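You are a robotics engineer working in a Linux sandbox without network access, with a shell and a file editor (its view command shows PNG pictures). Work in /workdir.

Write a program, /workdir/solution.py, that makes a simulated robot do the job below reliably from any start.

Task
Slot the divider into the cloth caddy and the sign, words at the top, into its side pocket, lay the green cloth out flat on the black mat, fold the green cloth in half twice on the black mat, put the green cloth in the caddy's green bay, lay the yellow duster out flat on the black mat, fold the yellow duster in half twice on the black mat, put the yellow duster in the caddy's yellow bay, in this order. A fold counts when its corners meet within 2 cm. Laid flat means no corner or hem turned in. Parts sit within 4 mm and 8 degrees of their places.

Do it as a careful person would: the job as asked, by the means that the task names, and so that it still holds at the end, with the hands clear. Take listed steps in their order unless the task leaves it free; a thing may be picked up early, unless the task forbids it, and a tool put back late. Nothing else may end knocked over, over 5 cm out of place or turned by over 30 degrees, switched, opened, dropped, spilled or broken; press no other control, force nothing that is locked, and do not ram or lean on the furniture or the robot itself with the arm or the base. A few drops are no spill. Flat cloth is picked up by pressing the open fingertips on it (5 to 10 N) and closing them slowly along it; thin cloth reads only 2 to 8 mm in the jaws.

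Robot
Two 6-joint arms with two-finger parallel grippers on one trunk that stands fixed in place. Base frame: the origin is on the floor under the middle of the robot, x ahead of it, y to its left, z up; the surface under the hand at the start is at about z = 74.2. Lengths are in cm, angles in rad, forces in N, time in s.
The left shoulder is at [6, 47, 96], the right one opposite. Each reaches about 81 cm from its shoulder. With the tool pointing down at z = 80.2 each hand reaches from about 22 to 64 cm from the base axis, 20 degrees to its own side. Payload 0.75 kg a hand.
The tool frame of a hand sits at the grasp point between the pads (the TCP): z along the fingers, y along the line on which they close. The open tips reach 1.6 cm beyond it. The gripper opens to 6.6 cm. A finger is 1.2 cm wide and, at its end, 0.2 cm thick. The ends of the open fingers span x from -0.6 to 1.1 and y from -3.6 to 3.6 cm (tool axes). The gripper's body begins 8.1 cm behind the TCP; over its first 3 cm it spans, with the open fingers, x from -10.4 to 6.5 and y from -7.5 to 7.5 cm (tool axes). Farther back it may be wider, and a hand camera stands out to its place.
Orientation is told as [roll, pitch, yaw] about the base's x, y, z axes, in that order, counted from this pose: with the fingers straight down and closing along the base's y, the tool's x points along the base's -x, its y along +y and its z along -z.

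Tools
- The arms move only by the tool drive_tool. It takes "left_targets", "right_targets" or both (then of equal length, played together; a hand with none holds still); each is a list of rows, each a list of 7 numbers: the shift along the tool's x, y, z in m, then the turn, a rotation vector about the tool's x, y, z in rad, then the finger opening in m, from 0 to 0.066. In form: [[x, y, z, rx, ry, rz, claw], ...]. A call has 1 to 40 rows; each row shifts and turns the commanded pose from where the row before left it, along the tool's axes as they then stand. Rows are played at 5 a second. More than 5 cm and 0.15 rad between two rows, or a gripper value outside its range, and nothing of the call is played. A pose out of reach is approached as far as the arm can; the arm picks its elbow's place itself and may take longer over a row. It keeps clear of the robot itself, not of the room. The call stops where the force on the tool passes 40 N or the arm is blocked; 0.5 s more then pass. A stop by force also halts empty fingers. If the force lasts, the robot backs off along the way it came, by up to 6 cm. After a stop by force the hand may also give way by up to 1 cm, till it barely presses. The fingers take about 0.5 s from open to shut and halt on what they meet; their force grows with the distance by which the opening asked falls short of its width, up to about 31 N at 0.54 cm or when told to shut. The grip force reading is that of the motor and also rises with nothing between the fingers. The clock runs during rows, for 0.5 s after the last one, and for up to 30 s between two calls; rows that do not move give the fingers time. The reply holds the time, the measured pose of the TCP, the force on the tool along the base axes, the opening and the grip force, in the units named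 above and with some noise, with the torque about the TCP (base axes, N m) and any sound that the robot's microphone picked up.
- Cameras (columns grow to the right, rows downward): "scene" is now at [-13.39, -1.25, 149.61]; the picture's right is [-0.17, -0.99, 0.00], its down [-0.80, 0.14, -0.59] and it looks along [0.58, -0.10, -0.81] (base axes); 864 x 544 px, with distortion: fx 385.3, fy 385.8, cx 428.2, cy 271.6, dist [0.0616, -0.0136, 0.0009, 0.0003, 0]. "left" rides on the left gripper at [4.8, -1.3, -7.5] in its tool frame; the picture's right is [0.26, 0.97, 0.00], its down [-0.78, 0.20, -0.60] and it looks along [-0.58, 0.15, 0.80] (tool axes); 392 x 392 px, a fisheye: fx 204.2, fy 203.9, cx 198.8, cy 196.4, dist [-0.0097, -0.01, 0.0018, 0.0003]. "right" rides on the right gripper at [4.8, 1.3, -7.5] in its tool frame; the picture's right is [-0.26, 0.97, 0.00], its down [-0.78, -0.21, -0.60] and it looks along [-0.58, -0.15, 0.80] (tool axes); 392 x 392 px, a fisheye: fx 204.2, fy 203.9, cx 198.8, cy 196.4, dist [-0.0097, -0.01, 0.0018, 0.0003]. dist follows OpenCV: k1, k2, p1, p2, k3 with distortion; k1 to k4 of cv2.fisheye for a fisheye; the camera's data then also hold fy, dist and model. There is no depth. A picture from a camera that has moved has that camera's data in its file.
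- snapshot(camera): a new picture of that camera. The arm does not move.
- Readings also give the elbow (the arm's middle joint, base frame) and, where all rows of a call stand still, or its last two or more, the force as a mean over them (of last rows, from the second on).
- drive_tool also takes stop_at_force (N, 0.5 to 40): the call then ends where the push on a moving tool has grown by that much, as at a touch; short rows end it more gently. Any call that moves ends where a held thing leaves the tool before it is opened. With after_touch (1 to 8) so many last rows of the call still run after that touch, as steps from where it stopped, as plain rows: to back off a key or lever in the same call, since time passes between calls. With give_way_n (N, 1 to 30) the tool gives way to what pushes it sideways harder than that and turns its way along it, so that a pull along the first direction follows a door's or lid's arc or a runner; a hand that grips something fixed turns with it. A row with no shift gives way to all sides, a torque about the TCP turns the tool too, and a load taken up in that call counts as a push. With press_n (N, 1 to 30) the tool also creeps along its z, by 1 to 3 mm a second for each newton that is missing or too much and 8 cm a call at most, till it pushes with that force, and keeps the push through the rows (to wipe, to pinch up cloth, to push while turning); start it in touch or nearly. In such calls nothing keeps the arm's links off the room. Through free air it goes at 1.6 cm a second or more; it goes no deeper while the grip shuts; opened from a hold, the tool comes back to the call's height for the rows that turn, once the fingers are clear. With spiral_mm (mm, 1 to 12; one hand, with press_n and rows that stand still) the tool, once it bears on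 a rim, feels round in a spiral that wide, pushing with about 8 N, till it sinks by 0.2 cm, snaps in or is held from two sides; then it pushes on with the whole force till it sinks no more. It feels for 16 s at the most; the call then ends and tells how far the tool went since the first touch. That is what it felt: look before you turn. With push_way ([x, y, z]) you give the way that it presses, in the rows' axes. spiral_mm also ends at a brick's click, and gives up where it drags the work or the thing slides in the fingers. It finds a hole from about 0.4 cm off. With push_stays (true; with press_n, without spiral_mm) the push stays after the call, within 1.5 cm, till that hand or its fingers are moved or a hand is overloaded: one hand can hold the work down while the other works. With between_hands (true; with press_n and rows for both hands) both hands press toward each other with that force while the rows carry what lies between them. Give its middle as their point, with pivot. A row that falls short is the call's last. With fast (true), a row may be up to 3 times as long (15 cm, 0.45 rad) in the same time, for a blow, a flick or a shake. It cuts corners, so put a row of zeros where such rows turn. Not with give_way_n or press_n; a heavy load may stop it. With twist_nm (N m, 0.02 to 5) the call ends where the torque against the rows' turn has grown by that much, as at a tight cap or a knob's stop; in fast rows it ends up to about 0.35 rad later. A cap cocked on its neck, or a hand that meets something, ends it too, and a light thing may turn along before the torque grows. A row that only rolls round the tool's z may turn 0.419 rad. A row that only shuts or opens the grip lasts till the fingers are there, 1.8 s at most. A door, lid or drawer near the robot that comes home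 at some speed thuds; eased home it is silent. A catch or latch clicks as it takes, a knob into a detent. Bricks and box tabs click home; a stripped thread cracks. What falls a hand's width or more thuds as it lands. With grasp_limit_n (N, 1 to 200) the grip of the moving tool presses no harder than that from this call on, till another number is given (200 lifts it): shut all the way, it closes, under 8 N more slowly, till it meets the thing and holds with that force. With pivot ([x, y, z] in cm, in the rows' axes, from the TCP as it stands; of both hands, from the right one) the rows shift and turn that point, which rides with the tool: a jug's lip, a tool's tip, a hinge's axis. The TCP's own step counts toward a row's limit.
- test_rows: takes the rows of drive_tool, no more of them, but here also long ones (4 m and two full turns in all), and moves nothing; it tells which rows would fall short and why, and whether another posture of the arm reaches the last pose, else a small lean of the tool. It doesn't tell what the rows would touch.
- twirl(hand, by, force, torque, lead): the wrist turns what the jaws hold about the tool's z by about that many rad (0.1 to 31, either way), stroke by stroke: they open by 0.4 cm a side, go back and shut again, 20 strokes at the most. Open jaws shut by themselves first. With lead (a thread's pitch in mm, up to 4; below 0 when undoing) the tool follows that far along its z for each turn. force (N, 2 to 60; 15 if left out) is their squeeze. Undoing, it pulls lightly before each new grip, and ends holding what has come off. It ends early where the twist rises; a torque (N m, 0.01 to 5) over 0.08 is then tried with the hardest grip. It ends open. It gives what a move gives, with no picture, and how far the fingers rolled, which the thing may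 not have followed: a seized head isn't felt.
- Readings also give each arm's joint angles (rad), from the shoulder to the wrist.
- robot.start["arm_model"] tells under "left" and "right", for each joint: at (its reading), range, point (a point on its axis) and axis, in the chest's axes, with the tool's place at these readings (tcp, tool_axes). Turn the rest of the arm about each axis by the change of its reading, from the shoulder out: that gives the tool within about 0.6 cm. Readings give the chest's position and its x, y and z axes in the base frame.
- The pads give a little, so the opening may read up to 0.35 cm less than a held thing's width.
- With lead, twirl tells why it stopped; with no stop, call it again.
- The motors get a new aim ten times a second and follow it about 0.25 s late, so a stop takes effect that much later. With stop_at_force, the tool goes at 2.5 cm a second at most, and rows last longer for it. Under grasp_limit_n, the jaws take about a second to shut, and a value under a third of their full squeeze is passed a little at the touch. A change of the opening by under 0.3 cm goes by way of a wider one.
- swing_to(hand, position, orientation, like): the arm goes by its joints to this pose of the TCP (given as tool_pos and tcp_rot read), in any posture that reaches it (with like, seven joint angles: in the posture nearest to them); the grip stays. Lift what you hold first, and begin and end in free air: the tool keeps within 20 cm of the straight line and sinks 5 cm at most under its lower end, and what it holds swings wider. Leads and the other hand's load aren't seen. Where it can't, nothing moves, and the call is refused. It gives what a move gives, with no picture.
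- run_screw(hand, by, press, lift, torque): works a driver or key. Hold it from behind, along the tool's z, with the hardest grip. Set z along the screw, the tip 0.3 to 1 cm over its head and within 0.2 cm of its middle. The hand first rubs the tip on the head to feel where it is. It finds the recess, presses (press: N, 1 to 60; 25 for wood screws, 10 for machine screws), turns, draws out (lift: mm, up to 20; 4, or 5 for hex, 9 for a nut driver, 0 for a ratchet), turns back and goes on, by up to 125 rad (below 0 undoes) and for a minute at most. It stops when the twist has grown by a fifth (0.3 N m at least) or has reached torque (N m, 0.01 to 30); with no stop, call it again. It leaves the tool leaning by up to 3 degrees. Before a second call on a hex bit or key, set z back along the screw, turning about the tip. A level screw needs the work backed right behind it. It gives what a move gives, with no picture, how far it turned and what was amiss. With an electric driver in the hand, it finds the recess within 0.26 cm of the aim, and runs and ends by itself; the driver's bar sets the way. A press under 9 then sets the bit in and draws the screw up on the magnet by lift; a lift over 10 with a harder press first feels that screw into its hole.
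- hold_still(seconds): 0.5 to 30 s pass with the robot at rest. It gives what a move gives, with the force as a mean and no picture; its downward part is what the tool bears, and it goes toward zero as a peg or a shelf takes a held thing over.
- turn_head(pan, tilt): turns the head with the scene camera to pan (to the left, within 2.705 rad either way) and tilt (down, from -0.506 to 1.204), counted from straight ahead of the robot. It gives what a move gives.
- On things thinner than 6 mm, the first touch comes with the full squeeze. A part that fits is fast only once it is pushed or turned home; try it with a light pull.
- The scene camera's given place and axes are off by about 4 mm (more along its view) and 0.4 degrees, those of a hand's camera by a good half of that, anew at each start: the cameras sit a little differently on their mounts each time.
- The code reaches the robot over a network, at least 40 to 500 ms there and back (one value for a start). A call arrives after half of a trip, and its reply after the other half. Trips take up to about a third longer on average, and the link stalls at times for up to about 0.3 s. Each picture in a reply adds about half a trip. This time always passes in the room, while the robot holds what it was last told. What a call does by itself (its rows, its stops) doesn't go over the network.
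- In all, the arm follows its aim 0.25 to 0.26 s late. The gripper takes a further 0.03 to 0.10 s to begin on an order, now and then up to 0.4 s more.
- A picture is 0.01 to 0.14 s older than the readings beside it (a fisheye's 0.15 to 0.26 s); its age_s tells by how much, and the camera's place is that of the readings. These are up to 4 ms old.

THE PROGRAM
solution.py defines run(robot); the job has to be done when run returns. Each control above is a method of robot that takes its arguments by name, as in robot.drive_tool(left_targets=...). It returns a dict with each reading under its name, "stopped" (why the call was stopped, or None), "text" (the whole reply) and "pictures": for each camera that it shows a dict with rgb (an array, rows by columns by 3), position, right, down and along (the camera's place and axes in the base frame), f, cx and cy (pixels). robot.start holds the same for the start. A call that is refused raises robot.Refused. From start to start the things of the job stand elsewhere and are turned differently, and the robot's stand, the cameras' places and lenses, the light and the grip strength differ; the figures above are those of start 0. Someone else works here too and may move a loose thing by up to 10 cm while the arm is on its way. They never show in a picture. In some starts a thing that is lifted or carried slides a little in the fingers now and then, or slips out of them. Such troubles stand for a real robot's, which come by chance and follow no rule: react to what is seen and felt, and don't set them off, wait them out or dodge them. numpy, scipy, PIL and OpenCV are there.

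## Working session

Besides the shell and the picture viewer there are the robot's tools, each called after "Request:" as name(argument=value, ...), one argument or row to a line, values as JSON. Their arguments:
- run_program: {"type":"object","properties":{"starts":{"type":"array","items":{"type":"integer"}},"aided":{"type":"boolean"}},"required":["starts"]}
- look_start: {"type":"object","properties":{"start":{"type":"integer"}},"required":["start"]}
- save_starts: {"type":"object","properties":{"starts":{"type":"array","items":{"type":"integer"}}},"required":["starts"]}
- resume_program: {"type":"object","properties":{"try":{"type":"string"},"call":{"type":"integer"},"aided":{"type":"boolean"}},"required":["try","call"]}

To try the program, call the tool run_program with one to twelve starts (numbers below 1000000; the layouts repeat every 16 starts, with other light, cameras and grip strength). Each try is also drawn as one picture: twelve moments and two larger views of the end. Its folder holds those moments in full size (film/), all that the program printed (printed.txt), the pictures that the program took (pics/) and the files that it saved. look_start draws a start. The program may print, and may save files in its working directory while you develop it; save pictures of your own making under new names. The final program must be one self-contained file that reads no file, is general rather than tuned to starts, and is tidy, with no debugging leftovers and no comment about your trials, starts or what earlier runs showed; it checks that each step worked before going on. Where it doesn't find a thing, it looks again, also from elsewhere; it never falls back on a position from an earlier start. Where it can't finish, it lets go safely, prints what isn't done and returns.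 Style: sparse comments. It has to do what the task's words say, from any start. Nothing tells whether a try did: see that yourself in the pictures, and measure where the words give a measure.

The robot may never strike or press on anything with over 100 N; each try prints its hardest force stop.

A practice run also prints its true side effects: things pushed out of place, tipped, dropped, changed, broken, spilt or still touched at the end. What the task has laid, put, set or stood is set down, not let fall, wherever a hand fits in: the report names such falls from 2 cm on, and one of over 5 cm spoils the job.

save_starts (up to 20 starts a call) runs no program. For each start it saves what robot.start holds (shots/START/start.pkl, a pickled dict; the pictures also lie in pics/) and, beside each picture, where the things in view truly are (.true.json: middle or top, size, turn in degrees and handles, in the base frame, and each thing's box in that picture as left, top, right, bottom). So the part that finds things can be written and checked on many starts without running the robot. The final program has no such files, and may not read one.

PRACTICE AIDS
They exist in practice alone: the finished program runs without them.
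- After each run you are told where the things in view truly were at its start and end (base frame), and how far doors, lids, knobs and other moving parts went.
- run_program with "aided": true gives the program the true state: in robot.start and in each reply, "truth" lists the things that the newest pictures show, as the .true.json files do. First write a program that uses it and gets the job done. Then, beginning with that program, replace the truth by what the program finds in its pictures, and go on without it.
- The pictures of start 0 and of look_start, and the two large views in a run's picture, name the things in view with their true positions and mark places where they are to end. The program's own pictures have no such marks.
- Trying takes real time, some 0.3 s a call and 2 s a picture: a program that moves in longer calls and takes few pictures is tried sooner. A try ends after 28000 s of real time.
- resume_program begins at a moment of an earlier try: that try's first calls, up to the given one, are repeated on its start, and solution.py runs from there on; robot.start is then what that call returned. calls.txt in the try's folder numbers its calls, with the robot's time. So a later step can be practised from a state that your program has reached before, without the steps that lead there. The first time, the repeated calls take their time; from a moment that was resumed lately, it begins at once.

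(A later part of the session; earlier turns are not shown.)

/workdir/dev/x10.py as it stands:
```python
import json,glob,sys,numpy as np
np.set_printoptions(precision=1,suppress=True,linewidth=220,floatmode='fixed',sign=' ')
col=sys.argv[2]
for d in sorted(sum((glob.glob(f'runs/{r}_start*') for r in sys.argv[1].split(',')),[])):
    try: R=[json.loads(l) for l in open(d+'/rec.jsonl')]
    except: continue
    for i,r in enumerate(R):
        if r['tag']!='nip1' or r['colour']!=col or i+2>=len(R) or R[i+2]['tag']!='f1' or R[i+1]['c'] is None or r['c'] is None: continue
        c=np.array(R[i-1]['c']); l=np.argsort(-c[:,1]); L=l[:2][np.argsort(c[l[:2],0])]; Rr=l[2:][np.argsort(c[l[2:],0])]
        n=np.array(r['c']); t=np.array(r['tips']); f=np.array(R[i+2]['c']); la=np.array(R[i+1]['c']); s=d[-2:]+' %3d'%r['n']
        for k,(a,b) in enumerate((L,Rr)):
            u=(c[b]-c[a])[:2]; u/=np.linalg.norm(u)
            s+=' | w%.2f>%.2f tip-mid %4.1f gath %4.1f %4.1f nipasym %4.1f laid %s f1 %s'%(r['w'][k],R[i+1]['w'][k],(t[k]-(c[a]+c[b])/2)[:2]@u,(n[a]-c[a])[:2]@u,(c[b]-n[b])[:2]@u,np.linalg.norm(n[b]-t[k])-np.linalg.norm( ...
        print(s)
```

```bash
cd /workdir; python dev/x10.py 088 g; python dev/x10.py 088 y; python dev/x7.py 088 g; python dev/x7.py 088 y; python dev/x8.py 088 g; python dev/x8.py 088 y
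```

```text
00 180 | w0.42>0.39 tip-mid -1.6 gath  1.9  3.0 nipasym  2.0 laid [ 1.8  0.4] f1 [ 1.7  0.5  0.1] | w0.36>0.35 tip-mid -0.5 gath  1.1  1.8 nipasym  0.4 laid [-0.4  0.7] f1 [-0.4  0.8  0.8]
00 516 | w0.49>0.49 tip-mid -1.6 gath  0.4  3.0 nipasym  0.6 laid [-0.3 -0.7] f1 [-0.3 -0.8  0.4] | w0.38>0.39 tip-mid -0.7 gath  2.4  2.6 nipasym  0.9 laid [ 1.2 -0.5] f1 [ 1.0 -0.4  0.6]
02 253 | w0.42>0.39 tip-mid -1.8 gath  1.5  3.2 nipasym  1.9 laid [ 1.0 -0.2] f1 [ 1.0 -0.2  0.6] | w0.42>0.42 tip-mid -1.0 gath  1.7  2.5 nipasym  0.8 laid [ 0.5 -0.3] f1 [ 0.4 -0.2  0.7]
02 407 | w0.42>0.42 tip-mid -2.1 gath  1.4  3.7 nipasym  1.8 laid [ 1.7 -0.3] f1 [ 1.7 -0.3  0.9] | w0.42>0.42 tip-mid -3.4 gath -0.0  4.2 nipasym  2.4 laid [ 2.4 -0.4] f1 [ 2.4 -0.4  0.8]
02 576 | w0.39>0.34 tip-mid -0.9 gath  2.4  1.3 nipasym  2.7 laid [ 2.0  0.1] f1 [ 1.9  0.2  0.2] | w0.39>0.39 tip-mid -1.4 gath  1.4  2.3 nipasym  2.0 laid [ 2.4  0.4] f1 [ 2.3  0.4  0.6]
04 269 | w0.55>0.37 tip-mid -1.0 gath  1.7  2.8 nipasym  0.7 laid [ 0.7 -1.5] f1 [ 0.7 -1.5  0.6] | w0.41>0.41 tip-mid -1.6 gath  3.2  1.7 nipasym  4.4 laid [ 5.0 -1.0] f1 [ 4.7 -1.1  0.3]
04 491 | w0.33>0.30 tip-mid -1.2 gath  0.7  1.1 nipasym  1.9 laid [ 2.6  0.1] f1 [ 2.5  0.0  1.3] | w0.41>0.41 tip-mid -2.5 gath -0.5  2.0 nipasym  2.6 laid [ 2.4  0.3] f1 [ 2.4  0.2  0.7]
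04 579 | w0.41>0.37 tip-mid -2.1 gath  0.9  2.4 nipasym  2.7 laid [ 2.4  0.3] f1 [ 2.3  0.3  0.0] | w0.41>0.37 tip-mid -1.6 gath  1.1  2.9 nipasym  1.4 laid [ 2.2  0.4] f1 [ 2.2  0.4  0.9]
06 184 | w0.39>0.39 tip-mid -1.0 gath  2.2  2.7 nipasym  1.3 laid [ 1.3 -1.0] f1 [ 1.2 -1.0  1.1] | w0.35>0.31 tip-mid -1.9 gath  1.3  2.2 nipasym  3.0 laid [ 1.8 -0.6] f1 [ 1.7 -0.6  1.3]
06 344 | w0.39>0.35 tip-mid -2.3 gath  1.3  1.5 nipasym  4.3 laid [ 3.2 -1.6] f1 [ 3.2 -1.5  1.1] | w0.39>0.39 tip-mid -1.9 gath  1.2  2.4 nipasym  2.5 laid [ 1.9  0.1] f1 [ 1.9  0.1  0.0]
06 487 | w0.39>0.39 tip-mid -0.7 gath  1.4  1.1 nipasym  1.5 laid [ 1.4  1.1] f1 [ 1.3  1.2  0.8] | w0.43>0.43 tip-mid -1.9 gath  1.0  2.2 nipasym  2.4 laid [ 2.7 -0.2] f1 [ 2.6 -0.2  0.6]
06 604 | w0.39>0.39 tip-mid -3.6 gath  0.5  3.0 nipasym  4.5 laid [ 3.8 -1.3] f1 [ 3.7 -1.1  0.5] | w0.39>0.35 tip-mid -4.4 gath -1.1  4.8 nipasym  3.0 laid [ 2.5  0.1] f1 [ 2.5  0.2  0.9]
08 195 | w0.48>0.48 tip-mid -1.8 gath  1.4  2.6 nipasym  2.3 laid [ 2.0 -0.7] f1 [ 2.0 -0.6  0.4] | w0.36>0.36 tip-mid -1.4 gath  1.6  2.0 nipasym  2.4 laid [ 2.0  0.0] f1 [ 2.0  0.0  1.1]
08 307 | w0.40>0.36 tip-mid -1.1 gath  2.0  1.2 nipasym  2.8 laid [ 2.4  1.1] f1 [ 2.2  1.0  0.9] | w0.52>0.48 tip-mid -1.3 gath  0.5  3.2 nipasym  0.2 laid [-0.1  1.4] f1 [-0.1  1.3  1.0]
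08 527 | w0.36>0.36 tip-mid -1.1 gath  1.7  1.2 nipasym  2.7 laid [ 2.1  0.0] f1 [ 2.1  0.1  0.0] | w0.36>0.36 tip-mid -1.4 gath  1.8  1.9 nipasym  2.5 laid [ 2.6  0.1] f1 [ 2.5  0.0  0.5]
08 597 | w0.48>0.48 tip-mid -2.0 gath  1.2  2.8 nipasym  2.4 laid [ 2.1 -0.4] f1 [ 2.0 -0.3  0.6] | w0.52>0.52 tip-mid -1.3 gath  1.7  1.8 nipasym  2.2 laid [ 2.5  0.0] f1 [ 2.5  0.0  1.0]
10 196 | w0.42>0.39 tip-mid -1.3 gath  1.6  2.3 nipasym  1.9 laid [ 2.5  0.2] f1 [ 2.4  0.2  0.5] | w0.42>0.42 tip-mid -1.3 gath  1.9  2.9 nipasym  1.6 laid [ 1.4  0.4] f1 [ 1.4  0.5  1.4]
10 349 | w0.39>0.39 tip-mid -2.6 gath  0.2  2.8 nipasym  2.5 laid [ 2.4  0.2] f1 [ 2.5  0.3  1.0] | w0.42>0.39 tip-mid -1.6 gath  1.9  3.1 nipasym  1.8 laid [ 2.0  0.8] f1 [ 1.8  0.8  1.2]
10 505 | w0.39>0.39 tip-mid -2.2 gath  0.7  2.3 nipasym  2.8 laid [ 2.2  0.0] f1 [ 2.1  0.0  0.4] | w0.39>0.39 tip-mid -1.9 gath  1.4  2.7 nipasym  2.4 laid [ 2.5  0.6] f1 [ 2.5  0.6  0.6]
10 592 | w0.48>0.45 tip-mid -1.4 gath  1.9  2.0 nipasym  2.5 laid [ 2.4 -0.1] f1 [ 2.5 -0.1  1.1] | w0.39>0.39 tip-mid -1.7 gath  1.1  2.1 nipasym  2.0 laid [ 2.3 -0.1] f1 [ 2.2 -0.1  0.7]
01 453 | w0.23>0.23 tip-mid -0.4 gath  0.8  1.9 nipasym -0.0 laid [ 0.0 -0.8] f1 [ 0.0 -0.8  0.7] | w0.23>0.23 tip-mid -1.1 gath  2.0  2.0 nipasym  1.9 laid [ 2.5 -0.3] f1 [ 2.5 -0.3 -0.3]
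03 217 | w0.22>0.22 tip-mid -0.6 gath  0.6  2.7 nipasym -0.6 laid [-0.1 -0.8] f1 [ 0.0 -0.8  0.1] | w0.17>0.17 tip-mid  0.2 gath  2.9  0.2 nipasym  2.1 laid [ 2.6 -1.3] f1 [ 2.5 -1.2  0.6]
03 403 | w0.24>0.24 tip-mid -0.3 gath  2.2  2.4 nipasym  0.2 laid [ 1.9  1.6] f1 [ 1.6  1.7  0.8] | w0.29>0.29 tip-mid -0.3 gath  1.0  2.0 nipasym -0.6 laid [-0.3  2.1] f1 [-0.3  2.1  0.3]
05 440 | w0.23>0.23 tip-mid -0.0 gath  2.6  2.0 nipasym -0.1 laid [ 0.8  1.2] f1 [ 0.7  1.1  0.8] | w0.20>0.20 tip-mid -4.5 gath -2.8  6.2 nipasym  0.4 laid [-0.1  1.3] f1 [-0.1  1.4  0.5]
07 337 | w0.24>0.24 tip-mid  0.0 gath  2.8  2.0 nipasym  0.5 laid [ 1.8  0.9] f1 [ 1.7  0.8  0.6] | w0.21>0.24 tip-mid -0.5 gath  2.3  2.4 nipasym  0.7 laid [ 1.6  0.6] f1 [ 1.7  0.6 -0.5]
07 526 | w0.72>0.21 tip-mid -0.1 gath  3.0  0.5 nipasym  2.4 laid [ 2.0  0.8] f1 [ 2.0  0.8  0.3] | w0.18>0.18 tip-mid -0.6 gath -0.1  1.7 nipasym -0.0 laid [ 0.0  1.3] f1 [ 0.0  1.2  0.1]
00 202 in2.6 F24/24 w [0.91, 1.1] f1 [ 1.7  0.5] [-0.5  0.9] | [-0.4  0.7] [-0.2 -0.4] [-0.6 -1.0] [ 1.1  0.7] z [ 0.5  0.3  1.5  2.1] XY2.4
00 538 in2.6 F24/24 w [0.79, 0.95] f1 [-0.3 -0.8] [ 1.1 -0.5] | [-0.5 -0.2] [ 1.4  1.0] [-0.6 -0.8] [-0.2 -0.1] z [ 0.3  0.9  1.1  1.7] XY2.8
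02 274 in2.6 F24/24 w [0.95, 1.06] f1 [ 0.8 -0.3] [ 0.5 -0.2] | [-1.2 -1.1] [ 0.2 -0.6] [ 0.1  0.3] [ 0.9  1.4] z [ 0.5  0.3  1.1  2.1] XY3.3
04 597 in2.6 F24/24 w [0.93, 0.89] f1 [-2.3 -0.3] [ 2.3  0.3] | [-0.7 -1.4] [-1.3  0.8] [ 0.3  1.1] [ 1.6 -0.6] z [ 0.3  0.3  0.9  2.4] XY3.2
06 206 in2.6 F24/24 w [0.74, 1.01] f1 [ 1.0 -1.1] [ 1.8 -0.6] | [ 0.2  1.5] [ 2.4  0.9] [-0.8  0.3] [-1.8 -2.6] z [ 0.7  0.3  0.9  1.9] XY5.5
06 363 in2.6 F24/24 w [0.78, 0.86] f1 [ 3.3 -1.4] [-1.9 -0.1] | [ 0.4  2.2] [ 0.1 -2.9] [ 0.1 -0.7] [-0.7  1.2] z [ 0.4  0.2  2.1  1.6] XY5.1
08 327 in2.6 F24/24 w [0.88, 1.24] f1 [ 2.2  1.1] [-0.2  1.4] | [-0.9 -0.9] [-0.2 -2.1] [-0.3  1.4] [ 1.4  1.8] z [ 0.5  0.3  0.5  1.5] XY4.2
10 215 in2.6 F24/24 w [0.75, 0.93] f1 [ 2.5  0.3] [ 1.5  0.5] | [-0.4  2.0] [ 0.2  0.0] [ 0.4  0.3] [-0.2 -2.4] z [ 0.7  0.3  1.4  2.8] XY4.4
01 471 in2.0 F12/12 w [0.36, 0.31] f1 [ 0.0 -0.7] [-2.4  0.3] | [-1.3  0.4] [ 1.0  1.6] [ 0.2 -2.5] [ 0.0  0.5] z [ 0.1  0.1  0.7  1.4] XY4.2
03 235 in2.0 F12/12 w [0.41, 0.43] f1 [ 0.0 -0.8] [ 2.4 -1.1] | [-0.1 -0.7] [ 1.8 -0.7] [ 0.1  1.6] [-1.8 -0.3] z [ 0.1  0.1  0.1  0.6] XY3.6
03 425 in2.0 F12/12 w [0.41, 0.29] f1 [ 1.8  1.8] [-0.3  2.0] | [ 0.4 -0.2] [-0.8 -1.2] [-0.7  0.8] [ 1.2  0.8] z [ 0.4  0.1  0.1  0.7] XY2.8
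05 458 in2.0 F18/18 w [0.41, 0.41] f1 [ 0.7  0.9] [-0.1  1.2] | [ 0.5  0.0] [ 0.6  0.3] [-1.5 -0.6] [ 0.2  0.2] z [ 0.6  0.1  0.2  1.0] XY2.3
07 356 in2.0 F18/18 w [0.3, 0.33] f1 [ 1.6  0.8] [-1.6 -0.7] | [ 0.3  1.1] [-0.1  0.9] [ 0.4 -1.8] [-0.8 -0.2] z [ 1.2  0.1  0.7  0.8] XY2.9
07 543 in2.0 F18/18 w [0.39, 0.3] f1 [ 2.0  0.8] [ 0.0  1.3] | [-0.5 -0.8] [-0.5 -1.7] [-0.4  0.8] [ 1.3  1.5] z [ 0.1  0.1  0.9  1.3] XY3.7
00 238 tow 0 w 0.83 0.81 nip [ 0.0  0.0] [-0.2  0.0] [ 0.1  0.0] [ 0.0  0.0] | all [ 0.9  1.6] [-0.1  0.1] [-0.3 -0.6] [-0.5 -1.2] | rel [ 0.0 -0.0] [-0.1  0.1] XY 2.4 3.2 [14.8, 15.0] [15.5, 16.2]
00 572 tow 0 w 0.96 0.78 nip [-0.0  0.2] [-0.1 -0.0] [ 0.1 -0.0] [ 0.0 -0.1] | all [ 0.9  0.7] [-0.2 -0.3] [-0.1  0.1] [-0.5 -0.4] | rel [ 0.0 -0.1] [ 0.0  0.0] XY 2.8 3.9 [15.0, 15.0] [15.8, 16.6]
02 309 tow 0 w 0.87 0.73 nip [ 0.1  0.1] [ 0.1 -0.1] [-0.0  0.1] [-0.2 -0.1] | all [ 0.2  0.8] [ 0.9 -0.7] [-0.4  0.1] [-0.6 -0.2] | rel [ 0.0  0.0] [ 0.0  0.0] XY 3.3 3.1 [15.2, 16.0] [15.2, 15.8]
04 631 tow 0 w 0.89 0.81 nip [-0.1 -0.1] [ 0.1 -0.1] [-0.1  0.0] [ 0.1  0.0] | all [-0.1  0.2] [ 0.5  0.4] [ 0.1 -0.2] [-0.4 -0.5] | rel [ 0.0  0.0] [ 0.0  0.0] XY 3.2 3.4 [15.5, 15.8] [15.5, 15.7]
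06 396 tow 0 w 0.86 0.78 nip [ 0.2  0.1] [-0.2  0.1] [ 0.1 -0.3] [-0.1  0.0] | all [ 0.2  0.1] [-0.8  0.4] [ 0.2 -0.4] [ 0.5 -0.1] | rel [ 0.0 -0.1] [ 0.0  0.0] XY 5.1 5.5 [14.5, 15.7] [14.6, 17.3]
08 361 tow 0 w 1.0 0.8 nip [ 0.1  0.1] [ 0.1 -0.0] [-0.1 -0.0] [-0.0 -0.0] | all [-0.4  0.3] [-0.3  0.3] [-0.9 -0.5] [ 1.7 -0.2] | rel [-0.0 -0.1] [ 0.1  0.0] XY 4.2 5.0 [15.1, 16.5] [15.9, 16.9]
10 251 tow 0 w 0.72 0.48 nip [ 0.1  0.1] [-0.0  0.0] [-0.0  0.0] [ 0.1 -0.2] | all [ 4.1  4.9] [ 5.9  4.0] [-5.4 -4.7] [-4.6 -4.3] | rel [-0.0 -0.1] [ 0.1  0.1] XY 4.4 16.4 [14.2, 16.7] [17.2, 21.5]
[ 0.1  0.1] [-0.0 -0.0] [-0.0  0.0] [ 0.0 -0.0]  sd  [ 0.1  0.1] [ 0.1  0.1] [ 0.1  0.1] [ 0.1  0.1]
[ 0.1  0.6] [ 0.1  0.3] [-0.4 -0.3] [-0.4 -0.3]  sd  [ 1.4  1.6] [ 2.1  1.5] [ 1.8  1.6] [ 1.8  1.4]
[ 0.0 -0.1] [ 0.0 -0.0] [ 0.0  0.0] [ 0.0  0.0]  sd  [ 0.0  0.0] [ 0.0  0.1] [ 0.0  0.0] [ 0.0  0.0]
[ 0.2  0.7] [-0.1  0.3] [-0.3 -0.4] [-0.5 -0.4]  sd  [ 1.4  1.6] [ 2.1  1.4] [ 1.8  1.6] [ 1.8  1.4]
01 509 tow 7.5 w 0.52 0.47 nip [-0.1  0.0] [-0.0 -0.2] [ 0.2  0.1] [-0.1  0.1] | all [ 0.3 -0.2] [-0.2 -0.1] [ 0.4  0.1] [-0.4  0.1] | rel [ 0.3 -0.8] [ 0.0  0.5] XY 4.2 3.9 [15.3, 15.4] [13.7, 16.2]
03 272 tow 0 w 0.72 0.26 nip [ 0.1  0.1] [ 0.1 -0.0] [-0.2 -0.0] [ 0.0 -0.1] | all [ 3.0  3.4] [ 3.5  3.0] [-3.3 -3.8] [-3.1 -2.7] | rel [ 0.0 -0.1] [-0.1  0.1] XY 3.6 11.3 [15.4, 15.8] [17.5, 18.6]
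03 464 tow 7.5 w 0.29 0.29 nip [ 0.1 -0.0] [ 0.1 -0.0] [-0.1 -0.1] [-0.1  0.2] | all [ 5.9  5.7] [ 5.0  4.0] [-5.1 -4.7] [-5.8 -4.8] | rel [ 0.1 -0.1] [-0.2  0.1] XY 2.8 13.8 [14.8, 15.1] [14.8, 22.9]
05 512 tow 0 w 0.38 0.34 nip [-0.1  0.1] [-0.0  0.2] [-0.0  0.2] [ 0.2 -0.4] | all [ 2.5  5.6] [ 1.6  3.4] [-1.6 -3.8] [-2.6 -5.1] | rel [ 0.6  0.0] [-0.5 -0.1] XY 2.4 13.5 [13.8, 15.2] [10.8, 20.9]
07 396 tow 7.5 w 0.33 0.3 nip [-0.2  0.0] [-0.3  0.0] [ 0.7  0.0] [-0.2  0.0] | all [ 1.9  4.5] [ 0.8  3.5] [-0.9 -4.2] [-1.7 -3.8] | rel [ 0.7 -0.1] [-0.3 -0.1] XY 2.9 11.6 [14.3, 15.3] [12.7, 22.0]
[-0.1  0.0] [-0.0 -0.0] [-0.0  0.0] [-0.1  0.0]  sd  [ 0.1  0.0] [ 0.1  0.1] [ 0.3  0.1] [ 0.1  0.2]
[ 2.0  4.5] [ 1.5  3.1] [-1.2 -3.9] [-2.4 -3.7]  sd  [ 1.9  1.8] [ 1.8  1.3] [ 1.9  1.5] [ 1.8  1.7]
[ 0.3 -0.1] [ 0.0 -0.1] [-0.3  0.1] [-0.2  0.1]  sd  [ 0.3  0.3] [ 0.2  0.1] [ 0.3  0.2] [ 0.2  0.2]
[ 2.5  4.5] [ 1.6  3.4] [-1.6 -3.8] [-2.6 -3.8]  sd  [ 1.8  2.1] [ 1.9  1.4] [ 1.9  1.7] [ 1.8  1.9]
```

```bash
cd /workdir; cat src/i_fold.py; cat dev/dbg.py; cat dev/p_k.py
```

```text
class Folder:
    """Folds by pinching along the middle: the halves hang together and are drawn down onto the mat."""

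    def __init__(self, spreader):
        self.spreader, self.hands, self.world, self.rig = spreader, spreader.hands, spreader.world, spreader.rig
        self.colour, self.side, self.thickness = spreader.colour, spreader.side, spreader.thickness

    @staticmethod
    def box(outline, side):
        """The outline's four corners, anticlockwise, beginning with the two that lie towards side."""
        points = cv2.boxPoints(cv2.minAreaRect(outline.points.astype(np.float32)))
        points = sorted(points, key=lambda p: wrap(angle_of(p - outline.centre) - angle_of(side) - np.pi / 2))
        corners = [outline.corner_near(p, 2.0) for p in points]
        return np.array([p if c is None else c.xy for p, c in zip(points, corners)])

    def release(self, arms, under=-UP, opening=2.4):
        """Opens the hands without moving the finger under the spine, and draws them back along the fingers."""
        paths = {}
        for arm in arms:
            here = arm.goal
            way = here.axes[:, 1] * -np.sign(here.axes[:, 1] @ under)
            opened = here.shifted(at(way, abs(way[2])) * opening / 2, opening)
            paths[arm] = [opened, opened.shifted(-3 * here.axes[:, 2]), opened.shifted(-4 * here.axes[:, 2] + 3 * UP, opening + 1.5)]
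        self.hands.held.clear()
        self.hands.insist(paths, 8, grip_speed=4, grasp_limit_n=200)

    def middle_pinches(self, corners, inset=2.2):
        near_right, far_right, far_left, near_left = corners
        # the half that ends on top comes out longer, and the other one is to show under it
        share = 0.5 - X.shift1 / self.side
        left, right = near_left + share * (far_left - near_left), near_right + share * (far_right - near_right)
        along = unit(left - right)
        return self.hands.together(*(self.hands.ridge_pinches(arm, at(end - arm.side * inset * along, SURFACE), -arm.side * along, 16, X.open1)
                                     for arm, end in zip(self.rig.arms, (left, right))))

    def fold_once(self, outline, pinches):
        hands, spreader, length = self.hands, self.spreader, self.side / 2 - 1.5
        span = norm(pinches[0].pose.tip - pinches[1].pose.tip) - 0.3
        hands.take(pinches, outline, self.colour, X.force1, exact=True)
        DBG_note(self, 'nip1')
        facings = hands.hang(np.array([spreader.near + 6, spreader.middle, SURFACE + length + 3]), span)
        middle = max(self.world.mat.pos[1] - 3.9, -4.0)
        way = hands.over_edge(length, spreader.near + length - 0.4 - 0.17 * middle, 1.3)
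        pairs = [hands.pair(np.array([x, middle, z]), span, facings, cant=0.45 * cant) for x, z, cant in way]
        hands.both(pairs[:1], 12, rest=3)
        hands.both(pairs[1:], 10, rest=1)
        DBG_note(self, 'laid1')
        self.release(self.rig.arms)

    def cross_pinches(self, outline):
        """Two ridges across the halved cloth, so close together that the left hand leans over the right one's camera."""
        hands, corners = self.hands, self.box(outline, heading(0.0))
        hem, along = corners[2:].mean(0), unit(left_of(corners[3] - corners[2]))
        along *= np.sign(along[0])
        depth = np.median(outline.between_rims(hem, along), 0)
        # the half that ends on top comes out longer, most of all at the hem
        for inset, short in ((0, 0), (-0.4, 0), (0, -0.4), (-0.4, -0.4), (0.4, -0.5), (-0.8, 0.4), (-0.8, -0.5), (-0.9, 1.0), (0.9, -0.7)):
            near, far = (at(hem + x * along - (X.bias * self.thickness + aside) * left_of(along), SURFACE + self.thickness)
                         for x, aside in ((depth[0] + X.inset + inset, X.aside), (depth[1] - X.far - short, 0.0)))
            pair = hands.together(hands.ridge_pinches(self.rig.left, near, along, 16, X.opening, (0.45, 0.55, 0.63), [0]),
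                                  hands.ridge_pinches(self.rig.right, far, along, 16, X.opening, (0.15, 0.07, 0.0, -0.08, -0.16, -0.24), [0]), 2.5)
            if pair:
                P('M   cross', inset, short, depth)
                return pair
        raise Mishap("the cloth is out of reach")

    def fold_again(self, outline):
        hands, arms, length = self.hands, self.rig.arms, self.side / 2 - 1.5
        near, far = pinches = self.cross_pinches(outline)
        P('M   leans', [round(float(np.arcsin(p.pose.axes[0, 2])), 2) for p in pinches], *[np.round(p.pose.tip[:2], 1) for p in pinches])
        hands.hover({near.arm: near.pose.shifted(at(-2.9 * near.along, HOVER)), far.arm: far.pose.raised(HOVER)})
        hands.reach_for(pinches, outline, self.colour, True)
        DBG_rec(self, 'touch2')
        stopped = hands.nip(pinches, (X.force, X.farforce))
        DBG_rec(self, 'nip2')
        hands.held.update({p.arm: p for p in pinches})
        hands.check(stopped)
        start = level((near.pose.tip + far.pose.tip) / 2, near.pose.tip[2], angle_of(near.along))
        # any pull between the hands would draw the inner layer out of the fingers
        slack = max(norm(near.pose.tip - far.pose.tip) - hands.span(), 0) + X.slk
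        holds = {p.arm: (start.inverse() @ p.pose).shifted([p.arm.side * slack / 2, 0, 0]) for p in pinches}

        def carried(frames):
            return {arm: [(frame @ hold).opened(0.0) for frame in frames] for arm, hold in holds.items()}

        nearest = self.spreader.near + length + 0.5
        ends = np.arange(np.clip(self.world.bay(self.colour).pos[0] + 5, nearest, nearest + X.out), nearest - 1, -1.5)
        for end, cant, y in product(ends, (0.55, 0.45, 0.35, 0.25, 0.12), np.maximum((-4, -6, -2, 0), self.world.mat.pos[1] - 5.5)):
            frames = [Pose([x, y, z], turn([0, share * (cant if x > 35 else 0.45), 0]) @ turn(-UP * np.pi / 2))
                      for x, z, share in hands.over_edge(length, end, 1.3 + 2 * self.thickness)]
            if all(arm.reaches(*path[-2:], slack=0.3) and hands.room(arm, path[-1]) > 1 for arm, path in carried(frames).items()):
                break
        P('M   bar', end, cant, y)
        lifted = start.shifted([-2, -1, length + 3 - self.thickness])
        turning = [level(lifted.pos + share ** 2 * (frames[0].pos - lifted.pos), lifted.pos[2], start.yaw - share * (np.pi / 2 + start.yaw))
                   for share in (0.2, 0.4, 0.6, 0.8)]
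        hands.carry(carried([start.raised(2.5), lifted]), 10, rest=1, grasp_limit_n=X.sq)
        self.rig.settle(*arms, within=0.4, angle=0.04, rounds=1)
        DBG_rec(self, 'lift2')
        hands.carry(carried([*turning, frames[0]]), 12, rest=3)
        DBG_rec(self, 'hang2'); DBG_shot(self, near.arm, 'hang2')
        hands.carry(carried(frames[1:]), 10, rest=1)
        DBG_rec(self, 'laid2')
        self.release(arms)

    def take_spine(self, outline, arm):
        """One fingertip holds the first fold's edge down while the other gathers both its halves; gives where it is held."""
        hands, corners = self.hands, self.box(outline, heading(-np.pi / 2))
        along = unit(corners[1] - corners[0])
        middle, inward = corners[:2].mean(0) - X.off * along, left_of(along)
        if X.ridge:
            bite, opening, cant, z = X.ropen + X.rflap, X.ropen, 0.0, 3 * self.thickness
        else:
            bite, opening, cant = X.bite, X.bite + 0.9, X.scoop * self.thickness
            z = opening / 2 * np.sin(cant)
        tip = at(middle + inward * (bite - opening / 2 * np.cos(cant)), SURFACE + z)
        _, pose = next(hands.fitting(arm, tip, angle_of(along), opening, cant), (0, None))
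        if pose is None:
            raise Mishap("the cloth is out of reach")
        pinch = Pinch(arm, pose, middle, 12)
        hands.reach_for([pinch], outline, self.colour, False)
        DBG_shot(self, arm, 're1')
        stopped = hands.nip([pinch], X.rforce if X.ridge else X.scforce, {arm: at(-inward * np.cos(cant), np.sin(cant)) / 2})
        DBG_shot(self, arm, 're2'); DBG_rec(self, 'nip3')
        hands.grasped([pinch], stopped)
        P('M   spine', arm.width)
        if arm.width < 2.1 * self.thickness - 0.03:
            hands.carry({arm: arm.goal.raised(-2.0)}, 6)
            self.release([arm])
            raise Mishap("only one half of the cloth was caught")
        return bite

    def stow(self, outline):
        """Draws the cloth over the caddy's rim into its bay."""
        hands, arm, height = self.hands, self.rig.right, 1.3 + 2 * self.thickness
        bite = self.take_spine(outline, arm)
        bay = self.world.bay(self.colour) @ Pose([-X.off, 0, 0])
        x, y, _ = bay.inverse() @ arm.goal.tip
        before, length = min(y - 3, 13.0), self.side / 2 - bite
        end, swerve = (4.7 + 1.5 * X.ridge) - length, np.clip(np.arctan2(-1.2 * x, y - before), -0.6, 0.6)
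        tow = X.tow or length + 3.7
        swerve *= tow < 10
        path = [arm.reaching(bay @ tip, bay.yaw + yaw, 0.1, cant, 0.0) for *tip, yaw, cant in (
            (0.8 * x, 0.8 * y + 0.2 * before, 0.6 * tow, 0.5 * swerve, (X.tcant + 0.3) / 2), (-0.2 * x * (tow < 10), before, tow, swerve, X.tcant),
            (-0.15 * x * (tow < 10), 7, tow, 0.3 * swerve, X.tcant), (0, end + X.touch * length, 0.83 * length if tow > 10 else 5.5, 0, X.tcant),
            (0, end + 0.15 * length, 0.37 * length, 0, (X.tcant + X.ecant) / 2), (0, end, height, 0, X.ecant))]
        P('M   stow', round(x, 1), round(y, 1), 'room', [round(hands.room(arm, p), 1) for p in path])
        hands.carry({arm: path[:3]}, 8)
        DBG_note(self, 'hang3')
        hands.carry({arm: path[3:]}, 8, rest=1)
        DBG_note(self, 'laid3')
        if X.ridge:
            hands.carry({arm: arm.goal.raised(0.2 + 3 * self.thickness - height)}, 4)
            hands.held.clear()
            hands.rub([arm], np.r_[0, 0, np.linspace(0, X.ropen, 10), X.ropen], X.unforce, {arm: -bay.axes[:, 1] / 2})
            hands.insist({arm: arm.goal.raised(5)}, 8)
        else:
            self.release([arm], under=-bay.axes[:, 1])

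    def neat(self, outline, folds):
        """Whether the outline is that of the cloth so often folded, with its corners together."""
        short, long = sorted(cv2.minAreaRect(outline.points.astype(np.float32))[1])
        half = self.side / 2
        P('   neat', folds, round(short, 2), round(long, 2), round(outline.area / short / long, 3))
        if folds == 1:
            return half - 1 < short < half + X.f1 and abs(long - self.side) < 1.5 and outline.area > 0.88 * short * long
        return half - 1 < short and long < half + X.f2 and outline.area > 0.85 * short * long

    def from_above(self, xy, z):
        """The cloth around xy as the right hand sees it, or None."""
        hands, arm = self.hands, self.rig.right
        turns = (hand_axes(arm.bearing(xy), lean) for lean in np.arange(-0.15, 0.8, 0.1))
        poses = [Pose(at(xy, z) - axes @ [2.3, 1.3, 20.5], axes, OPEN) for axes in turns]
        hands.hover({arm: next(filter(arm.reaches, poses), poses[-1])})
        view, plan = self.world.close_up(arm, learn=False), Plan(xy - 19, xy + 19, 0.25)
        found = blobs(morph(hands.seen(view, self.colour, plan, z) > 0.45, cv2.MORPH_CLOSE, 1), 700)
        outline = Outline(plan, ndi.binary_fill_holes(found[0]), z) if found else None
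        DBG_above(self, view, plan, z, outline)
        return outline

    def stowed(self):
        bay = self.world.bay(self.colour)
        outline = self.from_above(bay.pos[:2], bay.pos[2] + 3 * self.thickness)
        measure(self, 'stow', outline)
        return outline is not None and self.neat(outline, 2) and np.abs(bay.inverse() @ at(outline.points, 0.0))[:, :2].max() < BAY_SIZE / 2 + 0.6

    def work(self):
        """Lays the cloth out, folds it twice and stows it; each step is checked, and a poor one is made again."""
        hands, spreader, folds, retries = self.hands, self.spreader, 0, 0
        for _ in range(X.looks):
            try:
                outline = hands.look(self.colour, 0.15 + folds * self.thickness)
                if ROBOT[0].time > X.until: raise Trouble('time')
                if folds:
                    measure(self, 'f%d' % folds, outline)
                if folds == 2 and not self.neat(outline, 2):
                    folds, retries = 1, retries + 1
                if folds and (retries > 2 or not self.neat(outline, folds) or not self.world.on_mat(outline, 0.5)):
                    P('M   AGAIN')
                    folds = retries = 0
                if folds == 0:
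                    corners = spreader.work_on(outline)
                    pinches = corners is not None and self.middle_pinches(corners)
                    if pinches:
                        folds, spreader.smoothed = 1, 0
                        self.fold_once(outline, pinches)
                    elif corners is not None:
                        spreader.open_further(outline)
                elif folds == 1:
                    folds = 2
                    self.fold_again(outline)
                else:
                    retries += 1
                    measure(self, 'f2h', self.from_above(outline.centre, SURFACE + 3 * self.thickness))
                    self.stow(outline)
                    if self.stowed() or X.once:
                        return
                    folds = 0
            except Mishap as mishap:
                P('M   mishap', ROBOT[0].n, str(mishap)[:60])
                hands.recover() if folds else spreader.carry_on()
        raise Trouble("it is not folded and in its bay")


import pickle, time, os, json
np.set_printoptions(precision=2, suppress=True, linewidth=170, legacy='1.25')
def P(*a):
    with open('log.txt','a') as f: print(*a, file=f)
class _Counting:
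    def __init__(self,robot): self._r=robot; self.n=0; self.truth={}; self.start=robot.start; self.Refused=robot.Refused; self.time=robot.start.get('time',0)
    def __getattr__(self,name):
        f=getattr(self._r,name)
        def g(**k):
            self.n+=1
            r=f(**k)
            self.time=r.get('time',self.time)
            for t in r.get('truth') or []: self.truth[t['name']]=t
            return r
        return g
ROBOT=[None]; VERBOSE=False
def guarded(fn):
    def run(robot):
        import traceback
        ROBOT[0]=_Counting(robot)
        try: fn(ROBOT[0])
        except Exception: P(traceback.format_exc()); print('CRASH')
    return run
class _Pk(pickle.Pickler):
    def persistent_id(self,o):
        if isinstance(o,type) and globals().get(o.__name__) is o: return 'C'+o.__name__
        if o is ROBOT[0]: return 'R'
class _Un(pickle.Unpickler):
    def persistent_load(self,p): return ROBOT[0] if p=='R' else globals()[p[1:]]
def checkpoint(w,tag=''):
    n=ROBOT[0].n
    w.rig.reply={k:v for k,v in w.rig.reply.items() if k!='pictures'}
    with open(f'ck{n}.pkl','wb') as f: _Pk(f).dump((w,n,ROBOT[0].truth))
    if tag: P('CHECKPOINT',n,tag,'t',ROBOT[0].time)
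def restore():
    run,n=open('/workdir/dev/resume.txt').read().split()
    w,n,ROBOT[0].truth=_Un(open(f'/workdir/runs/{run}/ck{n}.pkl','rb')).load()
    ROBOT[0].n=n
    return w
def T(name):
    t=ROBOT[0].truth.get({GREEN:'green cloth',YELLOW:'yellow duster'}.get(name,name))
    return t
def corners(name):
    t=T(name); return None if t is None else np.array(t['own_corners'])
_cu=World.close_up
def close_up(self,arm,*a,**k):
    v=_cu(self,arm,*a,**k); VERBOSE and P('   close_up',ROBOT[0].n,arm.name,v.fitted,v.surprise[:3],np.degrees(v.surprise[3:])); return v
World.close_up=close_up
_k=[0]
def save(name,im):
    _k[0]+=1; cv2.imwrite(f'd{ROBOT[0].n:03d}_{_k[0]:02d}_{name}.png',np.ascontiguousarray(im[:,:,::-1]))
def dots(im,px,c=(255,0,255),r=1):
    for q in np.reshape(px,(-1,2)):
        if abs(q).max()<5000: cv2.circle(im,(int(round(q[0])),int(round(q[1]))),r,c,-1)
    return im
_play=Rig.play
def play(self,paths,*a,**k):
    r=_play(self,paths,*a,**k)
    x=[l for l in self.reply['text'].split('\n') if not l.startswith(('left_','right_','chest','head','time','stops so')) and 'joints allow' not in l and "row's line" not in l]
    if x: P('   !',ROBOT[0].n,self.reply['time'],x)
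    return r
Rig.play=play
if 'Fitter' in globals():
    _ih=Fitter.in_hand
    def in_hand(self,arm,plate,held):
        h,v=_ih(self,arm,plate,held)
        if h is not None:
            P('   in_hand',h.pos,held.twist_to(h)*[1,1,1,57,57,57],arm.width)
            pose=v.tool@h; save('held',dots(v.rgb.copy(),v.project(pose@plate.edges(pose,v.pos).points)))
        else: P('   LOST',arm.width)
        return h,v
    Fitter.in_hand=in_hand
WALL=time.time()
_ov=World.overview
def overview(self):
    self.last=_ov(self); return self.last
World.overview=overview
def my_corners(w,c):
    t=T(c); m=T('black mat')
    if t is None or m is None: return None
    return np.array(t['own_corners'])+at(w.mat.pos[:2]-np.array(m['top'])[:2],0.0)
def DBG_look(h,colour,o,tag='look'):
    w=h.world; v=w.last; t=T(colour)
    P('LOOK',ROBOT[0].n,'t',ROBOT[0].time,'wall',round(time.time()-WALL),'held',[a.name for a in h.held],'area',o and round(o.area/28**2,2),t and (t['lies_open'],t['own_corners']))
    if o is None: return
    P('    ',[(tuple(np.round(q.xy,1).tolist()),round(np.degrees(q.angle)),round(q.quality,2)) for q in o.corners])
    sub=Plan(o.centre-23,o.centre+23,46/320); im=sample(v.rgb,v.project(at(sub.xy,SURFACE))).copy()
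    for q in o.corners: cv2.circle(im,tuple(int(x) for x in sub.cell(q.xy)[::-1]),int(3+6*q.quality),(255,0,0),1)
    c=my_corners(w,colour)
    if c is not None: dots(im,sub.cell(c)[:,::-1],r=2)
    save(tag,im[::-1,::-1]); keep(v,c,colour,tag)
    w.last=None; checkpoint(TOP[0])
TOP=[None]
def keep(v,c,colour,tag):
    with open(f'h{ROBOT[0].n:03d}_{tag}.pkl','wb') as f: pickle.dump(({k:x for k,x in v.__dict__.items() if k!='tool'},c,colour),f)
def DBG_aim(view,point,o,shift):
    im=view.rgb.copy(); dots(im,view.project(at(o.points[::2]+shift,o.z)),r=0)
    dots(im,view.project(at(point+shift,SURFACE)),(255,0,0),3)
    save('aim',im[:320,36:356])
def DBG_shot(f,arm,tag):
    v=f.world.view(arm.name); save(tag,v.rgb[:320,36:356][::-1,::-1]); keep(v,my_corners(f.world,f.colour),f.colour,tag+arm.name)
def record(f,tag,**k):
    c=my_corners(f.world,f.colour)
    d=dict(tag=tag,n=ROBOT[0].n,t=ROBOT[0].time,colour='gy'[f.colour==YELLOW],c=None if c is None else np.round(c,2).tolist(),X={k:getattr(X,k) for k in VARY},tips=[np.round(a.pose.tip,2).tolist() for a in f.rig.arms],w=[a.width for a in f.rig.arms],**k)
    with open('rec.jsonl','a') as g: print(json.dumps(d),file=g)
def DBG_note(f,tag):
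    w=f.world; v=w.overview(); c=my_corners(w,f.colour); w.last=None
    im=v.rgb.copy()
    if c is not None: dots(im,v.project(c))
    save(tag,im[130:450,290:610]); record(f,tag)
def DBG_hand(sp,arm,tag):
    v=sp.world.close_up(arm,learn=False); keep(v,my_corners(sp.world,sp.colour),sp.colour,tag+arm.name)
    save(tag,v.rgb[:320,36:356][::-1,::-1])
START=int(re.findall(r'start(\d+)',os.getcwd()+'start0')[0])
def DBG_rec(f,tag):
    f.world.overview(); f.world.last=None; record(f,tag)
class X: shift1=0.8; open1=4.0; force1=11; aside=0.25; off=0; ridge=0; ropen=4.4; rflap=1.2; rforce=16; unforce=7; tcant=0.5; ecant=0.3; touch=0.52; force=24; opening=6.4; inset=1.5; far=2.0; slk=0.6; sq=200; farforce=24; out=0; scoop=0.9; scforce=5; tow=7.5; scant=0.08; until=9999; once=0; bite=3.2; twice=0; slack=0.4; bias=2.1; limit=0; rows=0; iron=11; short=1.0; smooth=1; accept=2.2; f1=2.2; f2=3.0; looks=14
Pose.push=0.0; VARY={}
def variant():
    q=open('/workdir/dev/queue.txt').read().split('\n'); open('/workdir/dev/queue.txt','w').write('\n'.join(q[1:]))
    open('/workdir/dev/resume.txt','w').write(' '.join(q[0].split()[:2]))
    for kv in q[0].split()[2:]: k,v=kv.split('='); setattr(X,k,eval(v))
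    P('M VARIANT',q[0])
def measure(f,tag,o=None):
    c=my_corners(f.world,f.colour); t=T(f.colour)
    if c is None: return
    box=None if o is None else np.round(sorted(cv2.minAreaRect(o.points.astype(np.float32))[1]),1)
    if tag[:4]=='flat': r='open %.2f sides %s z %s'%(t['lies_open'],np.round([norm(c[k]-c[k-1]) for k in range(4)],1),np.round(c[:,2]-74.2,1))
    elif tag=='f1':
        pairs=min((((0,1),(2,3)),((0,3),(1,2))),key=lambda p:sum(norm(c[a]-c[b]) for a,b in p))
        pairs=sorted([sorted([c[a],c[b]],key=lambda q:q[2]) for a,b in pairs],key=lambda p:-p[0][1])
        r='WORST %.1f '%max(norm(a-b) for a,b in pairs)+' '.join(str(np.round(b-a,1)) for a,b in pairs)
    else:
        d=c[np.argsort(c[:,2])]
        r='XY %.1f 3d %.1f '%(max(norm((a-b)[:2]) for a in c for b in c),max(norm(a-b) for a in c for b in c))+' '.join(str(np.round(q-d[0],1)) for q in d[1:])
    ref=f.world.mat.pos if tag!='stow' else f.world.bay(f.colour).pos
    P('M','gy'[f.colour==YELLOW],tag,ROBOT[0].n,'t%d'%ROBOT[0].time,r,'box',box,'at',np.round((c.mean(0)-ref)[:2],1))
    record(f,tag,box=None if box is None else box.tolist())
def DBG_above(f,v,plan,z,o):
    c=my_corners(f.world,f.colour); keep(v,c,f.colour,'above')
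    sub=Plan(plan.low+6,plan.low+32,26/320); im=sample(v.rgb,v.project(at(sub.xy,z))).copy()
    if o is not None: dots(im,sub.cell(o.points[::2])[:,::-1],(255,0,0),0)
    if c is not None: dots(im,sub.cell(v.on_plane(v.project(c),z))[:,::-1],r=2)
    save('above',im[::-1,::-1])
def DBG_plate(f,arm,tag,v=None,plate=None):
    v=v or f.world.view(arm.name); im=v.rgb.copy()
    if plate is not None: dots(im,v.project(plate.pose@plate.edges(plate.pose,v.pos).points))
    save(tag,im)
def cloth(h,colour):
    f=TOP[0]=Folder(Spreader(h,colour,28.0,0.3 if colour==GREEN else 0.15))
    f.work(); P('M DONE',ROBOT[0].time)
VARY.update(shift1=0,open1=0,force1=0,inset=0,force=0,farforce=0,ridge=0,rforce=0,off=0,tcant=0,ecant=0,touch=0,tow=0,aside=0)
def dropping(f,which,share,cant):
    carry=f.carry; done=[]
    def c(arm,plate,held,target):
        if plate is not which or done: return carry(arm,plate,held,target)
        done.append(1); up=arm.goal.raised(5); tip=up.tip+share*at(target.tip-up.tip,0.0)
        f.rig.move({arm:[up,arm.reaching(tip,up.facing+0.3,0.2,cant,0.0)]},12); f.rig.grip({arm:4},20); f.rig.grip({arm:0},20)
        P('M DROPPED',plate.name)
    f.carry=c
@guarded
def run(robot):
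    rig=Rig(robot); w=World(rig); rig.park(); w.survey(); w.calibrate(); f=Fitter(w); j=START-100
    dropping(f,*[(f.divider,0.0,0.35),(f.divider,0.8,0.3),(f.sign,0.0,0.4),(f.sign,1.0,0.4),(f.sign,0.0,-0.4),(f.divider,0.2,-0.3)][j%6])
    for p in f.plates:
        try: f.place(p)
        except Exception as e: P('M FAILED',repr(e)); rig.park()
    P('M PLATES',ROBOT[0].time)
    h=Hands(w); X.until=1250; X.once=1; X.f2=5; X.looks=40; X.short=1.3; X.accept=2.0
    for k in range(9):
        n=j//2*3+k; b=[n>>i&1 for i in range(4)]; g=START%2==0
        X.force1=(15,21)[b[0]]; X.open1=(4.0,3.0)[b[1]]; X.shift1=1.45 if g else 0.5; X.inset=2.6 if g else 2.0
        X.force=X.farforce=24 if g else (12,18)[b[0]^b[1]]; X.ridge=int(not g); X.rforce=(10,18)[b[0]]
        if g: X.tow=0; X.off=(0,2.5)[b[0]]; X.tcant=(0.5,-0.3)[b[1]]; X.ecant=(0.3,-0.1)[b[2]]; X.touch=(0.55,0.3)[b[0]^b[1]^b[2]]
        else: X.tow=(7.5,0)[b[1]]; X.off=0; X.tcant=(0.4,-0.2)[b[2]]; X.ecant=0.0; X.touch=0.62
        P('M CYCLE',k,{k:getattr(X,k) for k in VARY})
        cloth(h,(GREEN,YELLOW)[START%2])
```

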